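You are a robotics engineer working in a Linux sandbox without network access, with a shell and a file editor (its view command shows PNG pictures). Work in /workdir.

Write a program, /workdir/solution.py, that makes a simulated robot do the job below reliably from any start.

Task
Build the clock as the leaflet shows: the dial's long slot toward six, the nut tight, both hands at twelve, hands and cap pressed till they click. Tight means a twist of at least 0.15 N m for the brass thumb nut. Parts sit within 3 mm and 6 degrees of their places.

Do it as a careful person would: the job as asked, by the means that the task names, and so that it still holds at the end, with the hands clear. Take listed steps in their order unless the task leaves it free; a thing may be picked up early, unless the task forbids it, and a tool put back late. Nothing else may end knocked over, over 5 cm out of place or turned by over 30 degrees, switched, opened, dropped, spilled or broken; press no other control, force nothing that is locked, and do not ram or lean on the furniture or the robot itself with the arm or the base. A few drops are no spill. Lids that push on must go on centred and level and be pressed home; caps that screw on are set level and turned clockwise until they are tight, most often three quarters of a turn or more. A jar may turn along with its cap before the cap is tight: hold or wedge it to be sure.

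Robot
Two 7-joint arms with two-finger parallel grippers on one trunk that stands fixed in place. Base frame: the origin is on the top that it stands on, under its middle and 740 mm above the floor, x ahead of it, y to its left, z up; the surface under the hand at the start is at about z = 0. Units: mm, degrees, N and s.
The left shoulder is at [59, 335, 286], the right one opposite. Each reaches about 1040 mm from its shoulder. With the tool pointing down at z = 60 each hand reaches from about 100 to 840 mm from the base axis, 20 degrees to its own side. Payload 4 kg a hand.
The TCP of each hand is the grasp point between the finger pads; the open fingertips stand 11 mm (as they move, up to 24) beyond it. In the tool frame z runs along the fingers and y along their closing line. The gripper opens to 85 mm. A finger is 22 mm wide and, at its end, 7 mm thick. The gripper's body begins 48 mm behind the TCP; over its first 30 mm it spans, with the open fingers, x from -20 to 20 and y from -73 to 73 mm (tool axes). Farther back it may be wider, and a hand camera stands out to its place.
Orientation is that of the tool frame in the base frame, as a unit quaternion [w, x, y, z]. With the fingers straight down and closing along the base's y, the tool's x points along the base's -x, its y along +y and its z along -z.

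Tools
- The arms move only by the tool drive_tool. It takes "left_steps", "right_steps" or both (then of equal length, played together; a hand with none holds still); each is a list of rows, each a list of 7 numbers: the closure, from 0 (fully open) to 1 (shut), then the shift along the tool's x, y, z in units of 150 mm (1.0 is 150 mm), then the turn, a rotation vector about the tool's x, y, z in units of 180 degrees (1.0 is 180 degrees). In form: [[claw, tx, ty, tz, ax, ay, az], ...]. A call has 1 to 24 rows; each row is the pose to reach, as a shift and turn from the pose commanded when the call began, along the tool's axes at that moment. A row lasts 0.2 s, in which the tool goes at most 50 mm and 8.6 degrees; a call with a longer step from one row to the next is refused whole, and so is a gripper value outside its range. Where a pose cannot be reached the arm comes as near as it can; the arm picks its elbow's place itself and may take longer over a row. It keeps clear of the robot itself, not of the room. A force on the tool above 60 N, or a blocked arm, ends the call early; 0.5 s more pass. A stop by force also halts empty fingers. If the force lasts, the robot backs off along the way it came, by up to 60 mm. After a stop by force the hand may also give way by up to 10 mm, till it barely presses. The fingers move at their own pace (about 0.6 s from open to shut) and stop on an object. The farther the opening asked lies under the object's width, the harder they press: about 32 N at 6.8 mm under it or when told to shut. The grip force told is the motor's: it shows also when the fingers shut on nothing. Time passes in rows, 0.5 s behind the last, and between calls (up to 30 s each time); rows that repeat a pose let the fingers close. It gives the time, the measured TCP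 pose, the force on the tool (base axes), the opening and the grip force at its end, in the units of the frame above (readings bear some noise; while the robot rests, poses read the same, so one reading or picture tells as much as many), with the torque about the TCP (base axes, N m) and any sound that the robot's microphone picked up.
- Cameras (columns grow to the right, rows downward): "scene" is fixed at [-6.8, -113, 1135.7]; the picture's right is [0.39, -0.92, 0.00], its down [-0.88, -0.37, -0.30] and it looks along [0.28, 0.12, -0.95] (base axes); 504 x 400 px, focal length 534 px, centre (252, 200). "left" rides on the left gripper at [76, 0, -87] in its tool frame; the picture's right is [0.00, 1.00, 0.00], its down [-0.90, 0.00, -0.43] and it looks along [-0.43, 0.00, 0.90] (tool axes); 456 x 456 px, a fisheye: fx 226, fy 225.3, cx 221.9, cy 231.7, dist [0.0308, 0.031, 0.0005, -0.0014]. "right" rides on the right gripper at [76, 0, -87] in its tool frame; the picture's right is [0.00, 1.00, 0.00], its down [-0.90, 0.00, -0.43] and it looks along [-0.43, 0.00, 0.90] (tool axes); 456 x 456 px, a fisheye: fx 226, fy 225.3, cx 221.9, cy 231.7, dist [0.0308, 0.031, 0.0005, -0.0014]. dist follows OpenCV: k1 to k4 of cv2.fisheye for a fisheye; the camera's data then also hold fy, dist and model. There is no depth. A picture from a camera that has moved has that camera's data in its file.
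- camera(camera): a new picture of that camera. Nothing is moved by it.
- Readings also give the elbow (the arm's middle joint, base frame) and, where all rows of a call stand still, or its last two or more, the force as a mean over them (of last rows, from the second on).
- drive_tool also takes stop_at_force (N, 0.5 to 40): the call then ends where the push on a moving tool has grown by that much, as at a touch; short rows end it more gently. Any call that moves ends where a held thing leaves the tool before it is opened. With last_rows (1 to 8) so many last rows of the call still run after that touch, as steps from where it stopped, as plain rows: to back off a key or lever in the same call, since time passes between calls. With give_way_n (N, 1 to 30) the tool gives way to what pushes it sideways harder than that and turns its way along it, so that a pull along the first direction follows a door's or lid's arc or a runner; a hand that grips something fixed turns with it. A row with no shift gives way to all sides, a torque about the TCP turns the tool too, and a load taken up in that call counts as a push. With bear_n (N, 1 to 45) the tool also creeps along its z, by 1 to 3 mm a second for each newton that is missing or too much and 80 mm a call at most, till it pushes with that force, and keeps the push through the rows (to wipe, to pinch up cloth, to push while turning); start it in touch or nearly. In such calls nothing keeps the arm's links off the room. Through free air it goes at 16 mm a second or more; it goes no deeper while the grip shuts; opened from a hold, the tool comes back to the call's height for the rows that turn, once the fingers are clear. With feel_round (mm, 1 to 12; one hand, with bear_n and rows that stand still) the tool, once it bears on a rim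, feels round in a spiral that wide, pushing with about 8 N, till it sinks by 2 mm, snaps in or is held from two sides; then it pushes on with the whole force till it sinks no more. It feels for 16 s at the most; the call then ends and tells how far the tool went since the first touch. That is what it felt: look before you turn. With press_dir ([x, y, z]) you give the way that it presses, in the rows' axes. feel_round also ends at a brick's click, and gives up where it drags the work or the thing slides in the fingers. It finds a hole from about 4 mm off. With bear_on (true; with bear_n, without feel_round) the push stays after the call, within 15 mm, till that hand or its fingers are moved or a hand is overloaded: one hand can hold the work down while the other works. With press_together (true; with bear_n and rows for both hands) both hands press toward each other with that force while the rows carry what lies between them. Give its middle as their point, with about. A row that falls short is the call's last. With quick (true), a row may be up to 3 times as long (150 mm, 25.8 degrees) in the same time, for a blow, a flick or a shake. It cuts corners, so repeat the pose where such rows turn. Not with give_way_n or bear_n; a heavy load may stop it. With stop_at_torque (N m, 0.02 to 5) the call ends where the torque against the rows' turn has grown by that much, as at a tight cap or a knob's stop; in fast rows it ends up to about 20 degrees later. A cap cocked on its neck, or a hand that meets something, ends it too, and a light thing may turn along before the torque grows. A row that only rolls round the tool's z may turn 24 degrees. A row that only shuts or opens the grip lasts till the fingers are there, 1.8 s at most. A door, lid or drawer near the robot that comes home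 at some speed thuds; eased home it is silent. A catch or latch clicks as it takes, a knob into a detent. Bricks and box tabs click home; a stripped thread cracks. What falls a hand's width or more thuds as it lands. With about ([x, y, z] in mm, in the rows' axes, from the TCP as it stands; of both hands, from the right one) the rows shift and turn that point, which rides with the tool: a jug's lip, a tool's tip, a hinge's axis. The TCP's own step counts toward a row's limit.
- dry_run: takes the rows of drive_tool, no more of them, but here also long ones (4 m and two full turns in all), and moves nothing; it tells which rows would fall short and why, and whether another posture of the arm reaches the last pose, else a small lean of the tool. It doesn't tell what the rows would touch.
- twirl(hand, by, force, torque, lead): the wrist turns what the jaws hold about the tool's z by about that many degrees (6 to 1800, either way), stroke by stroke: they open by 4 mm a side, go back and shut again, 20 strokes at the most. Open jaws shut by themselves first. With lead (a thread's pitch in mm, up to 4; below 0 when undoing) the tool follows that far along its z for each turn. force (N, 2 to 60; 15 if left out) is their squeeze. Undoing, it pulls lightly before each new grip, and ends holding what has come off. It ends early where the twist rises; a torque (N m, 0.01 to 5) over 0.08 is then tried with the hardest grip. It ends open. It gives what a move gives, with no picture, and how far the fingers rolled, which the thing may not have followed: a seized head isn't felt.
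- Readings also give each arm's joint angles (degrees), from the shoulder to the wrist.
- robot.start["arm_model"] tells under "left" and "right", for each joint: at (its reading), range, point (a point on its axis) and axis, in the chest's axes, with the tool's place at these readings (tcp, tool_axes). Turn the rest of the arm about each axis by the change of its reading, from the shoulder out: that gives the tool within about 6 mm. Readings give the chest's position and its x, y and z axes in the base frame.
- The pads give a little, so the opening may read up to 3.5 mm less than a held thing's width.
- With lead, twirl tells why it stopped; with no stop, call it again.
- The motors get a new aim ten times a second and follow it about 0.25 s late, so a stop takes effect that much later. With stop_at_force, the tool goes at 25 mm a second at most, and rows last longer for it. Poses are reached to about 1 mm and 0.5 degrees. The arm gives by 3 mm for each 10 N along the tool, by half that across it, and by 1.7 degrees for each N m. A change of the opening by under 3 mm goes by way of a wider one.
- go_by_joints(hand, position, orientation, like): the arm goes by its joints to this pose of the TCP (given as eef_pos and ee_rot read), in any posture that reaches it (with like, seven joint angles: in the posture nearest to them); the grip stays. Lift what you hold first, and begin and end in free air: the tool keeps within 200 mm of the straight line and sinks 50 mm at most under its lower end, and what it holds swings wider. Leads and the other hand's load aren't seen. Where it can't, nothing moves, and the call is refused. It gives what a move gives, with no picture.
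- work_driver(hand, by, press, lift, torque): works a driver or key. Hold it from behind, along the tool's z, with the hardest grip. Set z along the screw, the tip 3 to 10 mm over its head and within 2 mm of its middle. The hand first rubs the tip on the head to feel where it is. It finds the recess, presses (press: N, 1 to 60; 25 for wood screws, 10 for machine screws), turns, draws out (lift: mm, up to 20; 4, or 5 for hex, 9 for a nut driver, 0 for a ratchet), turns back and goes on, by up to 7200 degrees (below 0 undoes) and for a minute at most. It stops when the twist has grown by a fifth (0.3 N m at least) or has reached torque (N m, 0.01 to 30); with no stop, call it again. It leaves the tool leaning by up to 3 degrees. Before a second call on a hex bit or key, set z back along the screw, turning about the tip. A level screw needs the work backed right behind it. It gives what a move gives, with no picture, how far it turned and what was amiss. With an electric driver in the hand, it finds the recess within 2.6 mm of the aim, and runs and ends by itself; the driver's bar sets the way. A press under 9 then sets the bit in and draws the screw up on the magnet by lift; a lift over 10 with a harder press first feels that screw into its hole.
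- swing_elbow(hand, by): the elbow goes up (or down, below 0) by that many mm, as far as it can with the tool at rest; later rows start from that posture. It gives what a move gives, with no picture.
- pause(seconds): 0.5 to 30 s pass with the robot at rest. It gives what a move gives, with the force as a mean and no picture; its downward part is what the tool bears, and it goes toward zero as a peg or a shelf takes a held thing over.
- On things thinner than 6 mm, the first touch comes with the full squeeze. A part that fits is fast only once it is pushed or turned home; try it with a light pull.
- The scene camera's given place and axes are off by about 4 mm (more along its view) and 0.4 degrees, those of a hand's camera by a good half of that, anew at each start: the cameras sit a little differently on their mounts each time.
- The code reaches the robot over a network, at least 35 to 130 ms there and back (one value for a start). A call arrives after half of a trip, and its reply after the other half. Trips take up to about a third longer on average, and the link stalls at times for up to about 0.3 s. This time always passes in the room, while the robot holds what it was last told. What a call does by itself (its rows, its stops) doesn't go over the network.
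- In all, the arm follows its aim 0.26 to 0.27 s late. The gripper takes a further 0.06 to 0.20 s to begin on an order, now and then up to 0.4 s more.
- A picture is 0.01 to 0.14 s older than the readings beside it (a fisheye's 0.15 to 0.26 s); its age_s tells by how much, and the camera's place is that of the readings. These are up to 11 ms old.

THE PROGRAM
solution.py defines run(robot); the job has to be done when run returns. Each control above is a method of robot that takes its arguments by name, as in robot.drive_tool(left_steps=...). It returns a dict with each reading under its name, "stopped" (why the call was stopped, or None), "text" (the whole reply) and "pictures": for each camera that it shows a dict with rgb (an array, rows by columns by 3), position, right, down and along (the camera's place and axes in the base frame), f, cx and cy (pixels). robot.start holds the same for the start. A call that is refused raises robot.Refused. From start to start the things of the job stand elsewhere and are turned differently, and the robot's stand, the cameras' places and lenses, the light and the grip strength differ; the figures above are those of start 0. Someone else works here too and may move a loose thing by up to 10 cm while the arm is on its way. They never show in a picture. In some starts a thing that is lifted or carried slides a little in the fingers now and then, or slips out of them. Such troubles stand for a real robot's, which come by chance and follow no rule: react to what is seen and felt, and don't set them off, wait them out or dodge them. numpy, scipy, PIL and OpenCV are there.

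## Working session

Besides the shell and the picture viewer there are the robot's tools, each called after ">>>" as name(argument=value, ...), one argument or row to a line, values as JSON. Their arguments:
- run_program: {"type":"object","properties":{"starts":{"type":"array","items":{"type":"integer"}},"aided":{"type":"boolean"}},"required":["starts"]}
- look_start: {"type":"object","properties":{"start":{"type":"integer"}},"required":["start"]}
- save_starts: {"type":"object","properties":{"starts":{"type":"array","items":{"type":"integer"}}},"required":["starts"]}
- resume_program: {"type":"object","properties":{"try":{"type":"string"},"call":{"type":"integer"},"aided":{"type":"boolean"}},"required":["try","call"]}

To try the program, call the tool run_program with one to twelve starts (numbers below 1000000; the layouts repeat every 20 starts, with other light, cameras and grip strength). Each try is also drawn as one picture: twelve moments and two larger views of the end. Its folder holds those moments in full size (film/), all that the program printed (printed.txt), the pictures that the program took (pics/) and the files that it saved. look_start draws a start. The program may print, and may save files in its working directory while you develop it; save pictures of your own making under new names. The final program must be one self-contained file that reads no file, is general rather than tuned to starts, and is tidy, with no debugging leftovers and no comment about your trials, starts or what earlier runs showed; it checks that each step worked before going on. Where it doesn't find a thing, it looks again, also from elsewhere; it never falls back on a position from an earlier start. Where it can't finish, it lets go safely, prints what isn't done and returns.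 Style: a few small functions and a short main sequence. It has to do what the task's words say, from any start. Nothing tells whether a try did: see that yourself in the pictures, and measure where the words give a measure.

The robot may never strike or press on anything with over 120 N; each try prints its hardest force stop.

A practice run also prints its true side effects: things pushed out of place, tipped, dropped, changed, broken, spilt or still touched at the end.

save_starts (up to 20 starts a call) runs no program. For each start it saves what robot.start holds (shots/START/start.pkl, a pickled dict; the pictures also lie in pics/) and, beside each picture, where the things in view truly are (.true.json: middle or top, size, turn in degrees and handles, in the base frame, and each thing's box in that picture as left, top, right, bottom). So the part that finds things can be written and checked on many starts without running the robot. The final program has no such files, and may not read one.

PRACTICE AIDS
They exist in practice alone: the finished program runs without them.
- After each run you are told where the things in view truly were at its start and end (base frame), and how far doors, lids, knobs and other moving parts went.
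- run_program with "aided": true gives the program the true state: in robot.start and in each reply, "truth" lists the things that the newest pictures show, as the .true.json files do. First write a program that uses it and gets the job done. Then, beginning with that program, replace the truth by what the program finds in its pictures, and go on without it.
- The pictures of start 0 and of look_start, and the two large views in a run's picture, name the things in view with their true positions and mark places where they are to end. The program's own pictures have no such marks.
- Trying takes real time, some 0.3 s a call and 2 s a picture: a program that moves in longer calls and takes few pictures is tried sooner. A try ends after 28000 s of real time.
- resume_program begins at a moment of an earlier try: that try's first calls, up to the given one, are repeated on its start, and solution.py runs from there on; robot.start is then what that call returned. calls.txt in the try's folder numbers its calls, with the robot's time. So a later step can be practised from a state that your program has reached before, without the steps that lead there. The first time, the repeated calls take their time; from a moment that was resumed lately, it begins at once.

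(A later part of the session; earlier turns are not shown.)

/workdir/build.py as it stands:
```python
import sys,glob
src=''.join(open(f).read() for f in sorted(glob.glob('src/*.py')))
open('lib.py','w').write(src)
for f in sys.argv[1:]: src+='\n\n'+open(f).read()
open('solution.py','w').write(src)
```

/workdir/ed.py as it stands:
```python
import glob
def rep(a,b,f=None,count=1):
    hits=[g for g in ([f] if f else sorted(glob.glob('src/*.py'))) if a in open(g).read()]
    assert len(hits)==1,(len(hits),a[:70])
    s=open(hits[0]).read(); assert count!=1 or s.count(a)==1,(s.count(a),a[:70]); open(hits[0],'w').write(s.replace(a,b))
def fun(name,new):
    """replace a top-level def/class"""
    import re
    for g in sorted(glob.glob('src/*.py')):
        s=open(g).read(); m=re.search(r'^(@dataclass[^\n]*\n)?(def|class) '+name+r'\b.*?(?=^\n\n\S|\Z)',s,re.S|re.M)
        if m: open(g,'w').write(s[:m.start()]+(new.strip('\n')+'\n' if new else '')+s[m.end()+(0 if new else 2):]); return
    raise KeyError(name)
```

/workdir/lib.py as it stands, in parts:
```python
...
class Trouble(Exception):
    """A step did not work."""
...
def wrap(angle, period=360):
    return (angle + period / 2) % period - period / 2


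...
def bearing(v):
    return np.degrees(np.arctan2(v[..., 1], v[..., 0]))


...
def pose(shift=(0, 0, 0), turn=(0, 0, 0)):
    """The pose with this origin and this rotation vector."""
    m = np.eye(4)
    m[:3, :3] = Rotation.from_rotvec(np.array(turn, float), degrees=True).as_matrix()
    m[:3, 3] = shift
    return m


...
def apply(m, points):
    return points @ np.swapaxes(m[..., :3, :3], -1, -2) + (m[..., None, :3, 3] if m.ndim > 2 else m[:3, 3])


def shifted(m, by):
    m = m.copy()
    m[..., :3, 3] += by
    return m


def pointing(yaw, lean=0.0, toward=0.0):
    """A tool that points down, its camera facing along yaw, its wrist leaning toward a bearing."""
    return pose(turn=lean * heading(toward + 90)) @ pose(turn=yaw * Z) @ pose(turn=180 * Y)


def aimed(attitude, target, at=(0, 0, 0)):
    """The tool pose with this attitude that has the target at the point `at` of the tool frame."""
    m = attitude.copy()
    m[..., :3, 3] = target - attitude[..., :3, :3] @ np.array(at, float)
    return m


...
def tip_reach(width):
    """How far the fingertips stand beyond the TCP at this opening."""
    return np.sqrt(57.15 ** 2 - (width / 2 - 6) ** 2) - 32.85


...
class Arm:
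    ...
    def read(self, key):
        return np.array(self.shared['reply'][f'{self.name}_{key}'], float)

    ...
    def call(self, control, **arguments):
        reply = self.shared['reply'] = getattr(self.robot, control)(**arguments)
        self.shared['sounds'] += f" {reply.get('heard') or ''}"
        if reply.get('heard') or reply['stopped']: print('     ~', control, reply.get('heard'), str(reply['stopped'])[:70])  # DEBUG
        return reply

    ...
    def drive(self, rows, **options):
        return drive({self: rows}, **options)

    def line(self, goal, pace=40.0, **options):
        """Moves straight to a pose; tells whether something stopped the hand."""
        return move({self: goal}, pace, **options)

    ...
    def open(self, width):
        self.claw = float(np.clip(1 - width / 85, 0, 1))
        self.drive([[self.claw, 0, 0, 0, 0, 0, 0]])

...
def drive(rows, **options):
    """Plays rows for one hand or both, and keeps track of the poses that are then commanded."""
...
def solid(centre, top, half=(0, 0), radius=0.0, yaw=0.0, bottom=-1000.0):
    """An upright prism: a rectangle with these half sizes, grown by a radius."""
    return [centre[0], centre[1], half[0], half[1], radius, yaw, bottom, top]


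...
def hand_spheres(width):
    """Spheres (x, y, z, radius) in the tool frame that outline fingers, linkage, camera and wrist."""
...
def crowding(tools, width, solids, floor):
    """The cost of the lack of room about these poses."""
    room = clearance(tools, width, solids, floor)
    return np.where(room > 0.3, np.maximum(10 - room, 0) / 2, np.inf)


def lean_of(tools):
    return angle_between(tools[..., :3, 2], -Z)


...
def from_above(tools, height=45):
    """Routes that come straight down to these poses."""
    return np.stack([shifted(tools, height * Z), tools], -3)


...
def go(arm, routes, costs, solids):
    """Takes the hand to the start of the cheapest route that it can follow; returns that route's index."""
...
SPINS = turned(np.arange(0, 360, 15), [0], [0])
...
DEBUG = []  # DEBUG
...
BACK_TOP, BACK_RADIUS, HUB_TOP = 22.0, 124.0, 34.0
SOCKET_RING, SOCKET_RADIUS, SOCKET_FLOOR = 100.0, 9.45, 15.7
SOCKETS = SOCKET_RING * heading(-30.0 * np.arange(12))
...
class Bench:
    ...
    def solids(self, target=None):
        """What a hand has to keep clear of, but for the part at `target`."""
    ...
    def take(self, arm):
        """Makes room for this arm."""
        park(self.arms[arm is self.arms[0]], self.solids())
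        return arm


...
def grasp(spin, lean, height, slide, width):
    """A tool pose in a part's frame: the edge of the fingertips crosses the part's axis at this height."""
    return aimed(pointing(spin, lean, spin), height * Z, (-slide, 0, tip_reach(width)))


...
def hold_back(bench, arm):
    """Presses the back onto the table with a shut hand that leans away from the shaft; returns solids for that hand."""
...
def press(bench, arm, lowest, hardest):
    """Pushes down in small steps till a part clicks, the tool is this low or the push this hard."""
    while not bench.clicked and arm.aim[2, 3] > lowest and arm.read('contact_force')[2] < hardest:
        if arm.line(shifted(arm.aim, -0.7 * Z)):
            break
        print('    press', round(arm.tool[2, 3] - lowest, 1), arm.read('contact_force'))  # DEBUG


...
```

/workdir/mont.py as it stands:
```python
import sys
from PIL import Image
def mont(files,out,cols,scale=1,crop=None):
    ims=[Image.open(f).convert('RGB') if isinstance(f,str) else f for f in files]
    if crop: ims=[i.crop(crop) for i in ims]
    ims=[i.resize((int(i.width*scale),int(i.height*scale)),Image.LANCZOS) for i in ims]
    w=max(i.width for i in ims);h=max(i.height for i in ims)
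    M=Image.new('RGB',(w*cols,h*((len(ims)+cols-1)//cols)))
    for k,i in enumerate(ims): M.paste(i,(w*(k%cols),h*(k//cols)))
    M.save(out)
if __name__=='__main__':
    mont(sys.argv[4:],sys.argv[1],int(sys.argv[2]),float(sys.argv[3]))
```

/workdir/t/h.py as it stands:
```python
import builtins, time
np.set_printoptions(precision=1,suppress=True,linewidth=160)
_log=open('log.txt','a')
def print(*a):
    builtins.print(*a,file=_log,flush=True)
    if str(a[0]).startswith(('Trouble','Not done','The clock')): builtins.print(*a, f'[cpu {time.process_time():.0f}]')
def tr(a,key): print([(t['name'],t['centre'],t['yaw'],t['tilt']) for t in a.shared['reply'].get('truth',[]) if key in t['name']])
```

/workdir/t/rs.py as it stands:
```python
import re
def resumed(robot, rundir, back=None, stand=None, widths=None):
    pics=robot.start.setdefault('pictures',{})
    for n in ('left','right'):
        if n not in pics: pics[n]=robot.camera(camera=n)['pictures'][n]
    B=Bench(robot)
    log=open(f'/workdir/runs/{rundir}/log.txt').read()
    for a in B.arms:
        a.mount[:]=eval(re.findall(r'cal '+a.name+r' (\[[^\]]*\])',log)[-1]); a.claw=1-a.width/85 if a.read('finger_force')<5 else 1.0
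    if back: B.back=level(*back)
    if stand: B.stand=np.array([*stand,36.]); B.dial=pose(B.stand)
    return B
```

```bash
cd /workdir && cat runs/042_start65/log.txt | tr -d "'" | grep -v '    press' | cut -c1-160
```

```text
[-90.0, 55.0]
     ~ drive_tool None stopped in row 7 (right hand): the force on the tool changed by as muc
   hold right [  32.9 -120.2   43.3] 38.0 4.036186494364877 [-1.2 -4.2 22.2]
     ~ drive_tool None stopped in row 11 (left hand): the force on the tool changed by as muc
touch -0.8249725274658886 [-0.5  0.6  0.4]
free -0.01 0.03 0.02 -0.03 -0.01 0.03 0.03 0.00 0.01 1.07502747253411 [-0.3 -0.4  0.1]
grip -0.01 -0.01 0.01 -0.03 [-90.0, 55.0] 24.1 [ 0.   0.1 -0.2] 1.07502747253411
1.7 0.23 0.09 0.16 -0.03 [-90.0, 54.0] 24.1
3.6 0.21 0.24 0.08 -0.01 [-90.0, 52.0] 24.1
5.7 0.19 0.15 0.12 0.20 [-90.0, 51.0] 24.1
7.7 0.06 0.20 0.03 -0.09 [-90.0, 51.0] 24.1
9.6 0.08 0.00 -0.05 0.08 [-91.0, 50.0] 24.1
11.7 0.02 0.05 0.10 0.06 [-93.0, 48.0] 24.1
13.7 0.04 0.02 -0.05 0.13 [-94.0, 47.0] 24.1
15.9 0.19 0.03 0.12 0.02 [-95.0, 45.0] 24.1
17.8 0.01 -0.02 -0.01 0.06 [-96.0, 44.0] 24.1
19.8 0.09 -0.03 -0.01 0.15 [-97.0, 44.0] 24.1
21.8 0.11 0.11 0.11 -0.05 [-98.0, 43.0] 24.1
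23.8 0.15 -0.03 -0.05 0.06 [-98.0, 43.0] 23.3
25.8 0.10 0.06 -0.12 -0.13 [-98.0, 43.0] 23.3
27.9 0.02 -0.09 -0.13 -0.10 [-98.0, 43.0] 23.3
30.0 0.10 0.10 -0.06 -0.09 [-98.0, 43.0] 23.4
31.7 0.16 0.16 -0.11 -0.10 [-98.0, 43.0] 23.4
33.6 0.25 -0.04 0.04 0.09 [-98.0, 42.0] 23.4
35.9 0.24 0.18 0.04 0.02 [-99.0, 41.0] 23.4
37.7 0.16 -0.01 0.00 0.00 [-100.0, 40.0] 23.4
39.7 0.12 -0.02 0.07 0.17 [-100.0, 39.0] 23.5
41.7 0.34 0.22 0.20 0.23 [-100.0, 38.0] 23.5
43.7 0.42 0.16 0.05 0.14 [-100.0, 37.0] 23.5
45.8 0.28 0.19 0.26 0.07 [-100.0, 37.0] 23.5
47.5 0.25 0.17 0.22 0.04 [-100.0, 36.0] 23.5
49.5 0.25 0.11 0.15 0.13 [-100.0, 36.0] 23.9
51.8 0.19 0.04 0.14 0.04 [-100.0, 36.0] 23.9
53.8 0.16 0.15 -0.02 -0.10 [-100.0, 36.0] 23.9
55.9 0.17 0.08 -0.01 0.13 [-101.0, 36.0] 23.9
58.0 0.13 0.17 0.11 -0.03 [-101.0, 36.0] 23.9
60.1 0.15 -0.12 -0.04 0.01 [-101.0, 36.0] 23.9
```

```bash
cd /workdir && ls runs/042_start65/film | tr '\n' ' '; L=$(ls runs/042_start65/pics/*left.png); python3 mont.py v/a.png 3 1 $(ls runs/042_start65/film/* | tail -1) $(echo "$L" | tail -31 | head -1) $(echo "$L" | tail -1)
```

```text
00_434s.png 01_457s.png 02_457s.png 03_481s.png 04_508s.png 05_508s.png 06_535s.png 07_535s.png 08_564s.png 09_594s.png 10_594s.png 11_620s.png 
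```

View /workdir/v/a.png

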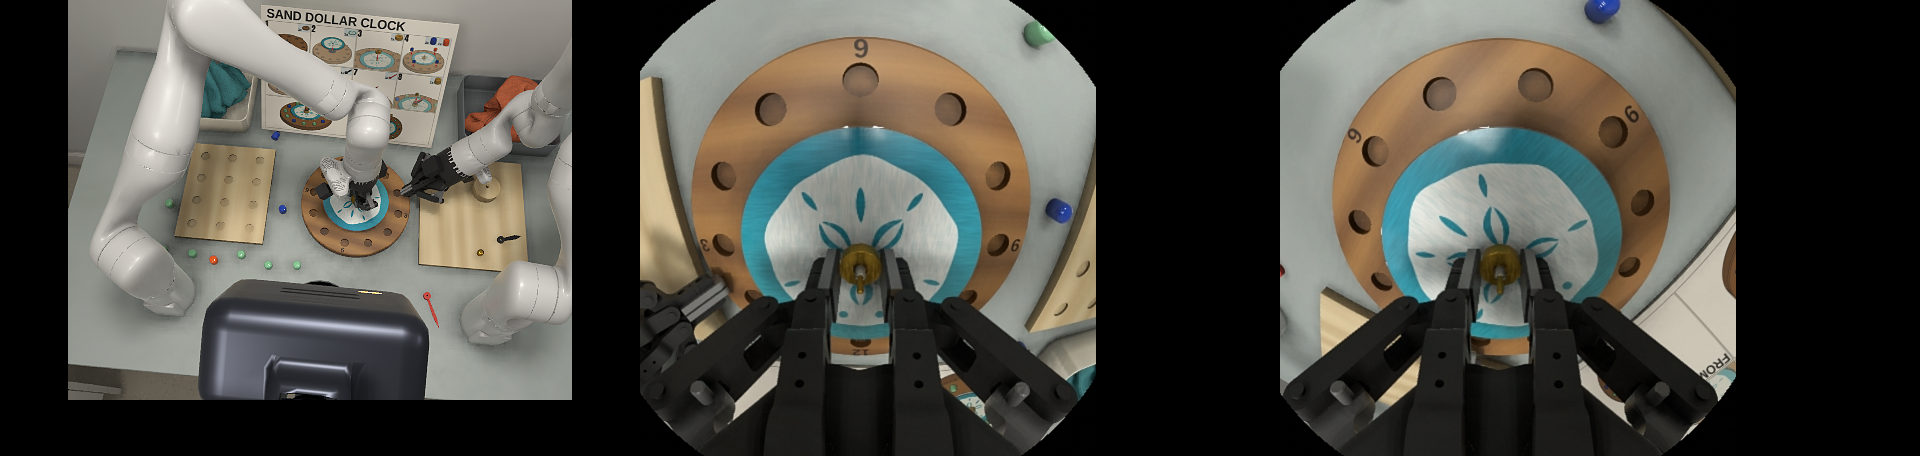

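```bash
cd /workdir && cat > /tmp/e.py <<'EOF'
exec(open('ed.py').read())
fun('hold_back', '''def hold_back(bench, arm):
    """Wedges the edge of a shut hand's fingertips into an empty socket; returns solids for that hand."""
    centre, sockets = bench.back[:3, 3], apply(bench.back, SOCKETS + SOCKET_FLOOR * Z)
    tools = np.array([aimed(pointing(side + 90 + 90 * way, lean, side), socket, (11 * way, 0, tip_reach(0)))
                      for socket in sockets for side in bearing(socket - centre) + np.arange(-30, 31, 15)
                      for way in (1, -1) for lean in (35, 42, 50)])
    other_hand = [solid(centre, 200, radius=118, bottom=125), solid(centre, 420, radius=90, bottom=90)]
    costs = lean_of(tools) / 10 + crowding(shifted(tools, 8 * Z), 0, bench.solids() + other_hand, BACK_TOP)
    bench.take(arm).open(0)
    tool = tools[go(arm, from_above(tools), costs - arm.side * (tools[:, 1, 3] - centre[1]) / 15, bench.solids())]
    arm.line(shifted(tool, 10 * Z), 8, stop_at_force=4)
    arm.line(shifted(tool, -4 * Z), 1, stop_at_force=4)
    press(bench, arm, tool[2, 3] - 14, 20)
    print('   hold', arm.name, (tool[:3, 3] - centre), lean_of(tool).round(), (arm.tool - tool)[:3, 3], arm.read('contact_force'))  # DEBUG
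    if arm.read('contact_force')[2] < 15:
        raise Trouble('the back is not under the hand')
    spheres = hand_spheres(0)
    return [solid(at, at[2] + r, radius=r, bottom=at[2] - r) for at, r in zip(apply(tool, spheres[:, :3]), spheres[:, 3]) if r > 9]
''')
EOF
python3 -c "exec(open('/tmp/e.py').read())"; cat > t/e42.py <<'EOF'
def run(robot):
    B=resumed(robot,'035_start65',(301.3,-46.5,0.3),(363,-345)); B.dial_is_on=True; a=min(B.arms,key=lambda a:a.tool[2,3]); o=B.arms[a is B.arms[0]]
    def T():
        r=robot.camera(camera=a.name); y=[t['yaw'] for t in r['truth'] if t['name'].split()[-1] in('back','nut')]; return y[0],y[1]-y[0]
    def tq(n=3):
        v=[a.read('ft_torque')[2]]
        for _ in range(n): a.call('pause',seconds=0.5); v.append(a.read('ft_torque')[2])
        return ' '.join(f'{x:.2f}' for x in v)
    a.line(shifted(a.aim,50*Z)); print(T())
    hs=hold_back(B,o); print(T())
    tools=B.back@pose(38*Z)@SPINS@grasp(0,0,1.5,0,23.2)
    t=tools[go(a,from_above(tools),0,B.solids()+hs)]
    a.line(t,2,stop_at_force=4)
    def roll(by,step,lim):
        y0=bearing(a.tool[:3,0]); n=int(abs(by)/step)
        r=a.drive([[a.claw,0,0,0,0,0,by*k/n/180] for k in range(1,n+1)],stop_at_torque=lim)
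        print('roll',by,step,lim,'did',round(float(wrap(y0-bearing(a.tool[:3,0]))),1),bool(r['stopped']),tq(),T(),round(a.width,1),o.read('contact_force'))
    for by,step,lim in ((30,2,.2),(30,2,.25),(30,2,.3),(48,2,.4),(48,2,.6),(72,6,.8),(96,24,1)):
        a.open(0); roll(by,step,lim); a.open(31); a.line(t)
    print(a.shared['sounds'].strip())
EOF
python3 build.py t/h.py t/rs.py t/e42.py
```

```text
(no output)
```

>>> resume_program(
  try="035_start65",
  call=150,
  aided=true,
)

```text
start 65: the program ran to its end; ended at 562 s after 82 calls; force stops 0; side effects: clock back is still touched; picture: runs/043_start65/film.png
truly, at the start (base frame, mm): oak clock back middle [314.0, -46.0, 33.0], turned -90.0 degrees; orange glass bead middle [141.0, 257.0, 10.0], turned 162.0 degrees; green glass bead middle [266.0, 383.0, 10.0], turned 86.0 degrees; green glass bead middle [152.0, 307.0, 10.0], turned -87.0 degrees; blue glass bead middle [468.0, 160.0, 9.0], turned -109.0 degrees; green glass bead middle [154.0, 373.0, 10.0], turned -138.0 degrees; green glass bead middle [362.0, 442.0, 10.0], turned 63.0 degrees; blue glass bead middle [417.0, 398.0, 10.0], turned 68.0 degrees; green glass bead middle [369.0, 387.0, 10.0], turned -175.0 degrees; green glass bead middle [141.0, 136.0, 10.0], turned -57.0 degrees; blue glass bead middle [275.0, 120.0, 10.0], turned 93.0 degrees; green glass bead middle [146.0, 73.0, 10.0], turned -81.0 degrees; green glass bead middle [159.0, 198.0, 10.0], turned -90.0 degrees; sand dollar dial middle [363.0, -345.0, 38.0], turned -90.0 degrees; brass thumb nut middle [292.0, -259.0, 17.0], turned 22.0 degrees; short hour hand middle [250.0, -396.0, 15.0], turned -164.0 degrees
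truly, at the end (base frame, mm): oak clock back middle [316.0, -47.0, 33.0], turned -92.0 degrees; orange glass bead middle [141.0, 257.0, 10.0], turned 162.0 degrees; green glass bead middle [266.0, 383.0, 10.0], turned 86.0 degrees; green glass bead middle [152.0, 307.0, 10.0], turned -87.0 degrees; blue glass bead middle [468.0, 160.0, 9.0], turned -109.0 degrees; green glass bead middle [141.0, 136.0, 10.0], turned -57.0 degrees; blue glass bead middle [275.0, 120.0, 10.0], turned 93.0 degrees; green glass bead middle [146.0, 73.0, 10.0], turned -81.0 degrees; green glass bead middle [159.0, 198.0, 10.0], turned -90.0 degrees; sand dollar dial middle [304.0, -46.0, 36.0], turned -92.0 degrees; brass thumb nut middle [303.0, -46.0, 42.0], turned 43.0 degrees; short hour hand middle [250.0, -396.0, 15.0], turned -164.0 degrees; long minute hand middle [75.0, -227.0, 3.0], turned 112.0 degrees; brass centre cap middle [209.0, -329.0, 18.0], turned -176.0 degrees; dial board middle [308.0, -315.0, 22.0], turned -90.0 degrees; leaflet middle [574.0, -15.0, 133.0], turned -92.0 degrees
```

```bash
cd /workdir && cat runs/043_start65/log.txt | tr -d "'" | grep -v -E '    press|~ drive_tool None' | cut -c1-160
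```

```text
(-90.0, 145.0)
   hold right [   6.2 -109.8   39.5] 50.0 [-0.   0.3 -1. ] [ 0.9 -2.5 20.3]
(-90.0, 145.0)
roll 30 2 0.2 did 0.8 True -0.11 -0.03 0.08 -0.03 (-90.0, 144.0) 23.5 [-0.9  0.1  1.4]
roll 30 2 0.25 did 1.6 True -0.13 -0.05 0.02 0.14 (-90.0, 141.0) 23.8 [-1.   0.  -0.2]
roll 30 2 0.3 did 29.4 False 0.27 0.16 0.02 0.01 (-90.0, 138.0) 23.2 [-0.4  0.   0.9]
roll 48 2 0.4 did 47.6 False 0.02 -0.04 0.07 -0.01 (-90.0, 137.0) 24.1 [-0.7  0.8  1.6]
roll 48 2 0.6 did 47.8 False 0.16 0.09 0.09 0.06 (-90.0, 136.0) 24.1 [-0.9  0.   0. ]
roll 72 6 0.8 did 71.2 False 0.26 0.26 0.27 0.10 (-92.0, 136.0) 24.3 [-1.6  0.2  2.1]
roll 96 24 1 did 95.2 False 0.34 0.31 0.22 0.34 (-92.0, 135.0) 23.6 [-2.9 -0.3  1.6]
```

```bash
cd /workdir && ls && wc -l src/*.py && cat build.py && cat t/h.py && cat t/rs.py && cat t/e42.py
```

```text
base0.py
build.py
data
dd.py
dv.py
ed.py
kin0.py
lg.sh
lib.py
lib0.py
mont.py
parts_px.py
pics
runs
shots
solution.py
src
src_old_1600
src_old_1800
src_old_2000
start0
t
tab.py
v
  173 src/a_geo.py
  163 src/b_arm.py
  225 src/c_plan.py
  108 src/d_see.py
  202 src/e_parts.py
  145 src/f_back.py
  220 src/g_bench.py
  305 src/h_handle.py
  214 src/i_steps.py
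  251 src/j_main.py
 2006 total
import sys,glob
src=''.join(open(f).read() for f in sorted(glob.glob('src/*.py')))
open('lib.py','w').write(src)
for f in sys.argv[1:]: src+='\n\n'+open(f).read()
open('solution.py','w').write(src)
import builtins, time
np.set_printoptions(precision=1,suppress=True,linewidth=160)
_log=open('log.txt','a')
def print(*a):
    builtins.print(*a,file=_log,flush=True)
    if str(a[0]).startswith(('Trouble','Not done','The clock')): builtins.print(*a, f'[cpu {time.process_time():.0f}]')
def tr(a,key): print([(t['name'],t['centre'],t['yaw'],t['tilt']) for t in a.shared['reply'].get('truth',[]) if key in t['name']])
import re
def resumed(robot, rundir, back=None, stand=None, widths=None):
    pics=robot.start.setdefault('pictures',{})
    for n in ('left','right'):
        if n not in pics: pics[n]=robot.camera(camera=n)['pictures'][n]
    B=Bench(robot)
    log=open(f'/workdir/runs/{rundir}/log.txt').read()
    for a in B.arms:
        a.mount[:]=eval(re.findall(r'cal '+a.name+r' (\[[^\]]*\])',log)[-1]); a.claw=1-a.width/85 if a.read('finger_force')<5 else 1.0
    if back: B.back=level(*back)
    if stand: B.stand=np.array([*stand,36.]); B.dial=pose(B.stand)
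    return B
def run(robot):
    B=resumed(robot,'035_start65',(301.3,-46.5,0.3),(363,-345)); B.dial_is_on=True; a=min(B.arms,key=lambda a:a.tool[2,3]); o=B.arms[a is B.arms[0]]
    def T():
        r=robot.camera(camera=a.name); y=[t['yaw'] for t in r['truth'] if t['name'].split()[-1] in('back','nut')]; return y[0],y[1]-y[0]
    def tq(n=3):
        v=[a.read('ft_torque')[2]]
        for _ in range(n): a.call('pause',seconds=0.5); v.append(a.read('ft_torque')[2])
        return ' '.join(f'{x:.2f}' for x in v)
    a.line(shifted(a.aim,50*Z)); print(T())
    hs=hold_back(B,o); print(T())
    tools=B.back@pose(38*Z)@SPINS@grasp(0,0,1.5,0,23.2)
    t=tools[go(a,from_above(tools),0,B.solids()+hs)]
    a.line(t,2,stop_at_force=4)
    def roll(by,step,lim):
        y0=bearing(a.tool[:3,0]); n=int(abs(by)/step)
        r=a.drive([[a.claw,0,0,0,0,0,by*k/n/180] for k in range(1,n+1)],stop_at_torque=lim)
        print('roll',by,step,lim,'did',round(float(wrap(y0-bearing(a.tool[:3,0]))),1),bool(r['stopped']),tq(),T(),round(a.width,1),o.read('contact_force'))
    for by,step,lim in ((30,2,.2),(30,2,.25),(30,2,.3),(48,2,.4),(48,2,.6),(72,6,.8),(96,24,1)):
        a.open(0); roll(by,step,lim); a.open(31); a.line(t)
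    print(a.shared['sounds'].strip())
```

```bash
cd /workdir && cat src/j_main.py
```

```text
# ---------------------------------------------------------------- nut, beads, hands and cap

NUT_START, PITCH, TIGHT = 45.5, 1.25, 0.2
MEETS = {HOUR: 54.5, MINUTE: 66.3, CAP: 66.3}
HOME = {NUT: DIAL_TOP, HOUR: 47.9, MINUTE: 54.3, CAP: 61.0}


def see_on_shaft(bench, arm, kind):
    """The pose, in the back's frame, of this part on the shaft; None if it isn't there."""
    foot = (HOME[kind] + 3) * Z
    for _ in range(3):
        views = two_looks(bench, arm, bench.back[:3, 3] + foot + kind.middle, 10)
        if see_back(bench, views):
            attitudes = bench.back @ upright_attitudes(kind)
            poses, scores = match(kind, views, apply(bench.back, foot + kind.centre), attitudes, 14 if kind.has_blade else 3)
            at, share = refine(kind, views, poses[scores.argmax()])
            at = inverse(bench.back) @ at
            print('   on shaft', kind.name, at[:3, 3], bearing(at[:3, 0]).round(1), round(share, 2), round(float(scores.max()), 2))  # DEBUG
            return at if share > 0.4 and scores.max() > 0.4 and norm(at[:2, 3]) < 3 and at[2, 3] > HOME[kind] - 5 else None
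        find_back(bench, arm)
    raise Trouble('the back is not to be seen')


def reach_on_shaft(bench, arm, kind, at, spins):
    """Brings the open fingers down about a part on the shaft."""
    arm.open(2 * kind.radius + SLACK)
    tools = bench.back @ pose(at[2, 3] * Z) @ spins @ grasp(bearing(at[:3, 0]), 0, kind.tips + 1, 0, 2 * kind.radius)
    arm.line(tools[go(arm, from_above(tools), 0, bench.solids())], 2, stop_at_force=4)


def hold_back(bench, arm):
    """Wedges the edge of a shut hand's fingertips into an empty socket; returns solids for that hand."""
    centre, sockets = bench.back[:3, 3], apply(bench.back, SOCKETS + SOCKET_FLOOR * Z)
    tools = np.array([aimed(pointing(side + 90 + 90 * way, lean, side), socket, (11 * way, 0, tip_reach(0)))
                      for socket in sockets for side in bearing(socket - centre) + np.arange(-30, 31, 15)
                      for way in (1, -1) for lean in (35, 42, 50)])
    other_hand = [solid(centre, 200, radius=118, bottom=125), solid(centre, 420, radius=90, bottom=90)]
    costs = lean_of(tools) / 10 + crowding(shifted(tools, 8 * Z), 0, bench.solids() + other_hand, BACK_TOP)
    bench.take(arm).open(0)
    tool = tools[go(arm, from_above(tools), costs - arm.side * (tools[:, 1, 3] - centre[1]) / 15, bench.solids())]
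    arm.line(shifted(tool, 10 * Z), 8, stop_at_force=4)
    arm.line(shifted(tool, -4 * Z), 1, stop_at_force=4)
    press(bench, arm, tool[2, 3] - 14, 20)
    print('   hold', arm.name, (tool[:3, 3] - centre), lean_of(tool).round(), (arm.tool - tool)[:3, 3], arm.read('contact_force'))  # DEBUG
    if arm.read('contact_force')[2] < 15:
        raise Trouble('the back is not under the hand')
    spheres = hand_spheres(0)
    return [solid(at, at[2] + r, radius=r, bottom=at[2] - r) for at, r in zip(apply(tool, spheres[:, :3]), spheres[:, 3]) if r > 9]


def screw(arm, turns):
    """Turns the nut clockwise by whole turns, or back; tells whether it came tight."""
    for _ in range(abs(turns)):
        way = int(np.sign(turns))
        reply = arm.call('twirl', hand=arm.name, by=360 * way, force=15, torque=TIGHT if way > 0 else 1, lead=PITCH * way)
        arm.aim, arm.claw = arm.tool, 1 - arm.width / 85
        print('   twirl', arm.tool[:3, 3], arm.read('ft_torque'), reply['stopped'])  # DEBUG
        if reply['stopped']:
            break
    let_go(arm)
    return 'torque' in str(reply['stopped'])


def start_nut(bench):
    """Sets the nut on the thread and gives it a first turn."""
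    if not (bench.setbacks and see_on_shaft(bench, bench.take(clock_arm(bench)), NUT) is not None):
        seats = shifted(SPINS, NUT_START * Z)
        arm = fetch(bench, NUT, seats)
        tool = line_up(bench, arm, seats, 32)
        arm.line(shifted(tool, 24 * Z), 5)
        if lower({arm: shifted(tool, -0.5 * Z)}, 1, 4, 2) is None:
            raise Trouble('the nut does not go over the shaft')
        arm.held = None
        arm.open(arm.width + 7)
        arm.line(aimed(pointing(bearing(-tool[:3, 0])), bench.back[:3, 3] + arm.aim[2, 3] * Z))
        screw(arm, 1)
        if see_on_shaft(bench, arm, NUT) is None:
            raise Trouble('the nut is not on the shaft')
    bench.mounted.append(NUT)


def tighten_nut(bench):
    """Screws the nut down till it is tight; where the dial has turned with it, loosens it and begins again."""
    arm = bench.take(clock_arm(bench))
    tight = False
    for _ in range(6):
        nut = see_on_shaft(bench, arm, NUT)
        if nut is None:
            raise Trouble('the nut is not on the shaft')
        tight = tight and nut[2, 3] < DIAL_TOP + 2
        if tight and abs(dial_error(bench, arm)) < 4:
            return
        reach_on_shaft(bench, arm, NUT, nut, SPINS)
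        if tight:
            screw(arm, -1)
            set_dial(bench)
        tight = not tight and screw(bench.take(arm), int(max(nut[2, 3] - DIAL_TOP, 0) / PITCH) + 2)
    raise Trouble('the nut does not come tight')


def is_in_socket(bench, arm, hour, *views):
    """Whether this hour's bead stands in its socket: seen in a given picture, or else from other sides."""
    kind, views = NUMERALS[hour], list(views)
    for k in range(3):
        if len(views) == k:
            views.append(look_at(arm, apply(bench.back, SOCKETS[hour] + BACK_TOP * Z), bench.solids(), others=views))
        if not see_back(bench, views[-1:]):
            find_back(bench, arm)
            continue
        seat = bench.back @ pose(SOCKETS[hour] + SOCKET_FLOOR * Z)
        poses, scores = match(kind, views[-1:], apply(seat, kind.centre), seat[None], 8, 0)
        print('   socket', hour, (poses[0] - seat)[:2, 3], round(float(scores[0]), 2))  # DEBUG
        if scores[0] > 0.55 and norm((poses[0] - seat)[:2, 3]) < 2.5:
            return True
    return False


def fit_bead(bench, hour):
    kind = NUMERALS[hour]
    if bench.setbacks and is_in_socket(bench, bench.take(clock_arm(bench)), hour):
        return bench.filled.append(hour)
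    seats = shifted(SPINS, SOCKETS[hour] + SOCKET_FLOOR * Z)
    arm = fetch(bench, kind, seats)
    tool = line_up(bench, arm, seats, 30)
    arm.line(shifted(tool, 10 * Z), 4, stop_at_force=6)
    if lower({arm: tool}, 1.2, 8, 3) is None:
        raise Trouble(f'the {kind.name} does not go into its socket')
    let_go(arm, 40)
    if not is_in_socket(bench, arm, hour, arm.look()):
        raise Trouble(f'the {kind.name} is not in its socket')
    bench.filled.append(hour)


def press(bench, arm, lowest, hardest):
    """Pushes down in small steps till a part clicks, the tool is this low or the push this hard."""
    while not bench.clicked and arm.aim[2, 3] > lowest and arm.read('contact_force')[2] < hardest:
        if arm.line(shifted(arm.aim, -0.7 * Z)):
            break
        print('    press', round(arm.tool[2, 3] - lowest, 1), arm.read('contact_force'))  # DEBUG


def thread_on(bench, kind):
    """Puts a hand or the cap over the end of its shaft and pushes it down."""
    seats = shifted(SPINS[:1 if kind.has_blade else None], HOME[kind] * Z)
    arm = fetch(bench, kind, seats)
    tool = line_up(bench, arm, seats, 78 - HOME[kind])
    arm.line(shifted(tool, (SHAFT_TOP + 3 - HOME[kind]) * Z), 5)
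    if lower({arm: shifted(tool, max(MEETS[kind] - 4 - HOME[kind], 2.3) * Z)}, 0.8, 2.5, 1.3) is None:
        raise Trouble(f'the {kind.name} does not go over its shaft')
    press(bench, arm, tool[2, 3] - 6, 14)
    let_go(arm)


def press_home(bench, arm, kind, at):
    """Presses a part on the shaft down with the fingertips, one on each side of the pin; tells whether it is home."""
    arm.open(7)
    top = bench.back[:3, 3] + (HOME[kind] + kind.height) * Z
    tools = aimed(SPINS @ pointing(0), top, (0, 0, tip_reach(7)))
    tool = tools[go(arm, from_above(tools), 0, bench.solids())]
    arm.line(shifted(tool, (max(at[2, 3] - HOME[kind], 0) + 4) * Z), 3, stop_at_force=4)
    bench.shared['sounds'] = ''
    press(bench, arm, tool[2, 3] - 10, 16)
    home = bench.clicked or (arm.read('contact_force')[2] > 14 and arm.tool[2, 3] < tool[2, 3] + 1)
    arm.line(shifted(arm.aim, 45 * Z), 10)
    return home


def turn_hand(bench, arm, kind, at):
    """Turns a clock hand on its shaft to twelve."""
    reach_on_shaft(bench, arm, kind, at, turned([-15, 0, 15, 165, 180, 195], [0], [0]))
    arm.open(0)
    arm.line(arm.aim @ pose(turn=bearing(at[:3, 0]) * Z))
    let_go(arm)


def fit_on_shaft(bench, kind):
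    """Fits a clock hand or the cap, and mends its angle and its seat till both are right."""
    if not bench.setbacks:
        bench.shared['sounds'] = ''
    if not bench.setbacks or see_on_shaft(bench, bench.take(clock_arm(bench)), kind) is None:
        thread_on(bench, kind)
    arm, home = bench.take(clock_arm(bench)), False
    for _ in range(6):
        at = see_on_shaft(bench, arm, kind)
        if at is None:
            raise Trouble(f'the {kind.name} is not on the shaft')
        if abs(bearing(at[:3, 0])) > 3.5:
            turn_hand(bench, arm, kind, at)
            home = False
        elif home or (bench.clicked and at[2, 3] < HOME[kind] + 3.5):
            return bench.mounted.append(kind)
        else:
            home = press_home(bench, arm, kind, at)
    raise Trouble(f'the {kind.name} does not click home at twelve')


# ---------------------------------------------------------------- the whole job

def free_hands(bench):
    """Lifts the hands off the work and puts down what they still hold."""
    for arm in bench.arms:
        if arm.held is None or arm.width < 2:
            arm.held = None
            arm.open(max(arm.width + 6, 20))
    move({arm: shifted(arm.aim, np.clip(130 - arm.aim[2, 3], 0, 70) * Z) for arm in bench.arms}, 8)
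    for arm in bench.arms:
        if arm.held:
            set_down(bench, bench.take(arm), *resting_places(bench, arm.held.kind, arm.tool @ arm.held.grip))


def persist(bench, step, *arguments):
    """Does a step; after trouble, frees the hands, looks over the table and begins it anew."""
    for bench.setbacks in range(7):
        try:
            if bench.setbacks:
                free_hands(bench)
            if bench.setbacks and bench.sightings:
                survey(bench)
                bench.notice(bench.overviews)
            step(bench, *arguments)
            return True
        except (Trouble, bench.arms[0].robot.Refused) as trouble:
            print(f'Trouble: {trouble}.')
    return False


def stand_clear(bench):
    free_hands(bench)
    for arm in bench.arms:
        park(arm, bench.solids())


STEPS = [('finding the parts', get_bearings),
         ('the dial on the shaft', fit_dial),
         ('the long slot toward six', set_dial),
         ('the nut on the thread', start_nut),
         ('the nut tight', tighten_nut),
         *[(f'the {NUMERALS[hour].name} at {hour or 12}', fit_bead, hour) for hour in (0, 3, 6, 9, 1, 2, 4, 5, 7, 8, 10, 11)],
         *[(f'the {kind.name}', fit_on_shaft, kind) for kind in (HOUR, MINUTE, CAP)]]


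def run(robot):
    bench = Bench(robot)
    left = list(STEPS)
    while left and persist(bench, *left[0][1:]):
        print('== done', left[0][0], bench.shared['reply']['time'])  # DEBUG
        left.pop(0)
    persist(bench, stand_clear)
    print('Not done: ' + ', '.join(step[0] for step in left) + '.' if left else 'The clock is built.')
```

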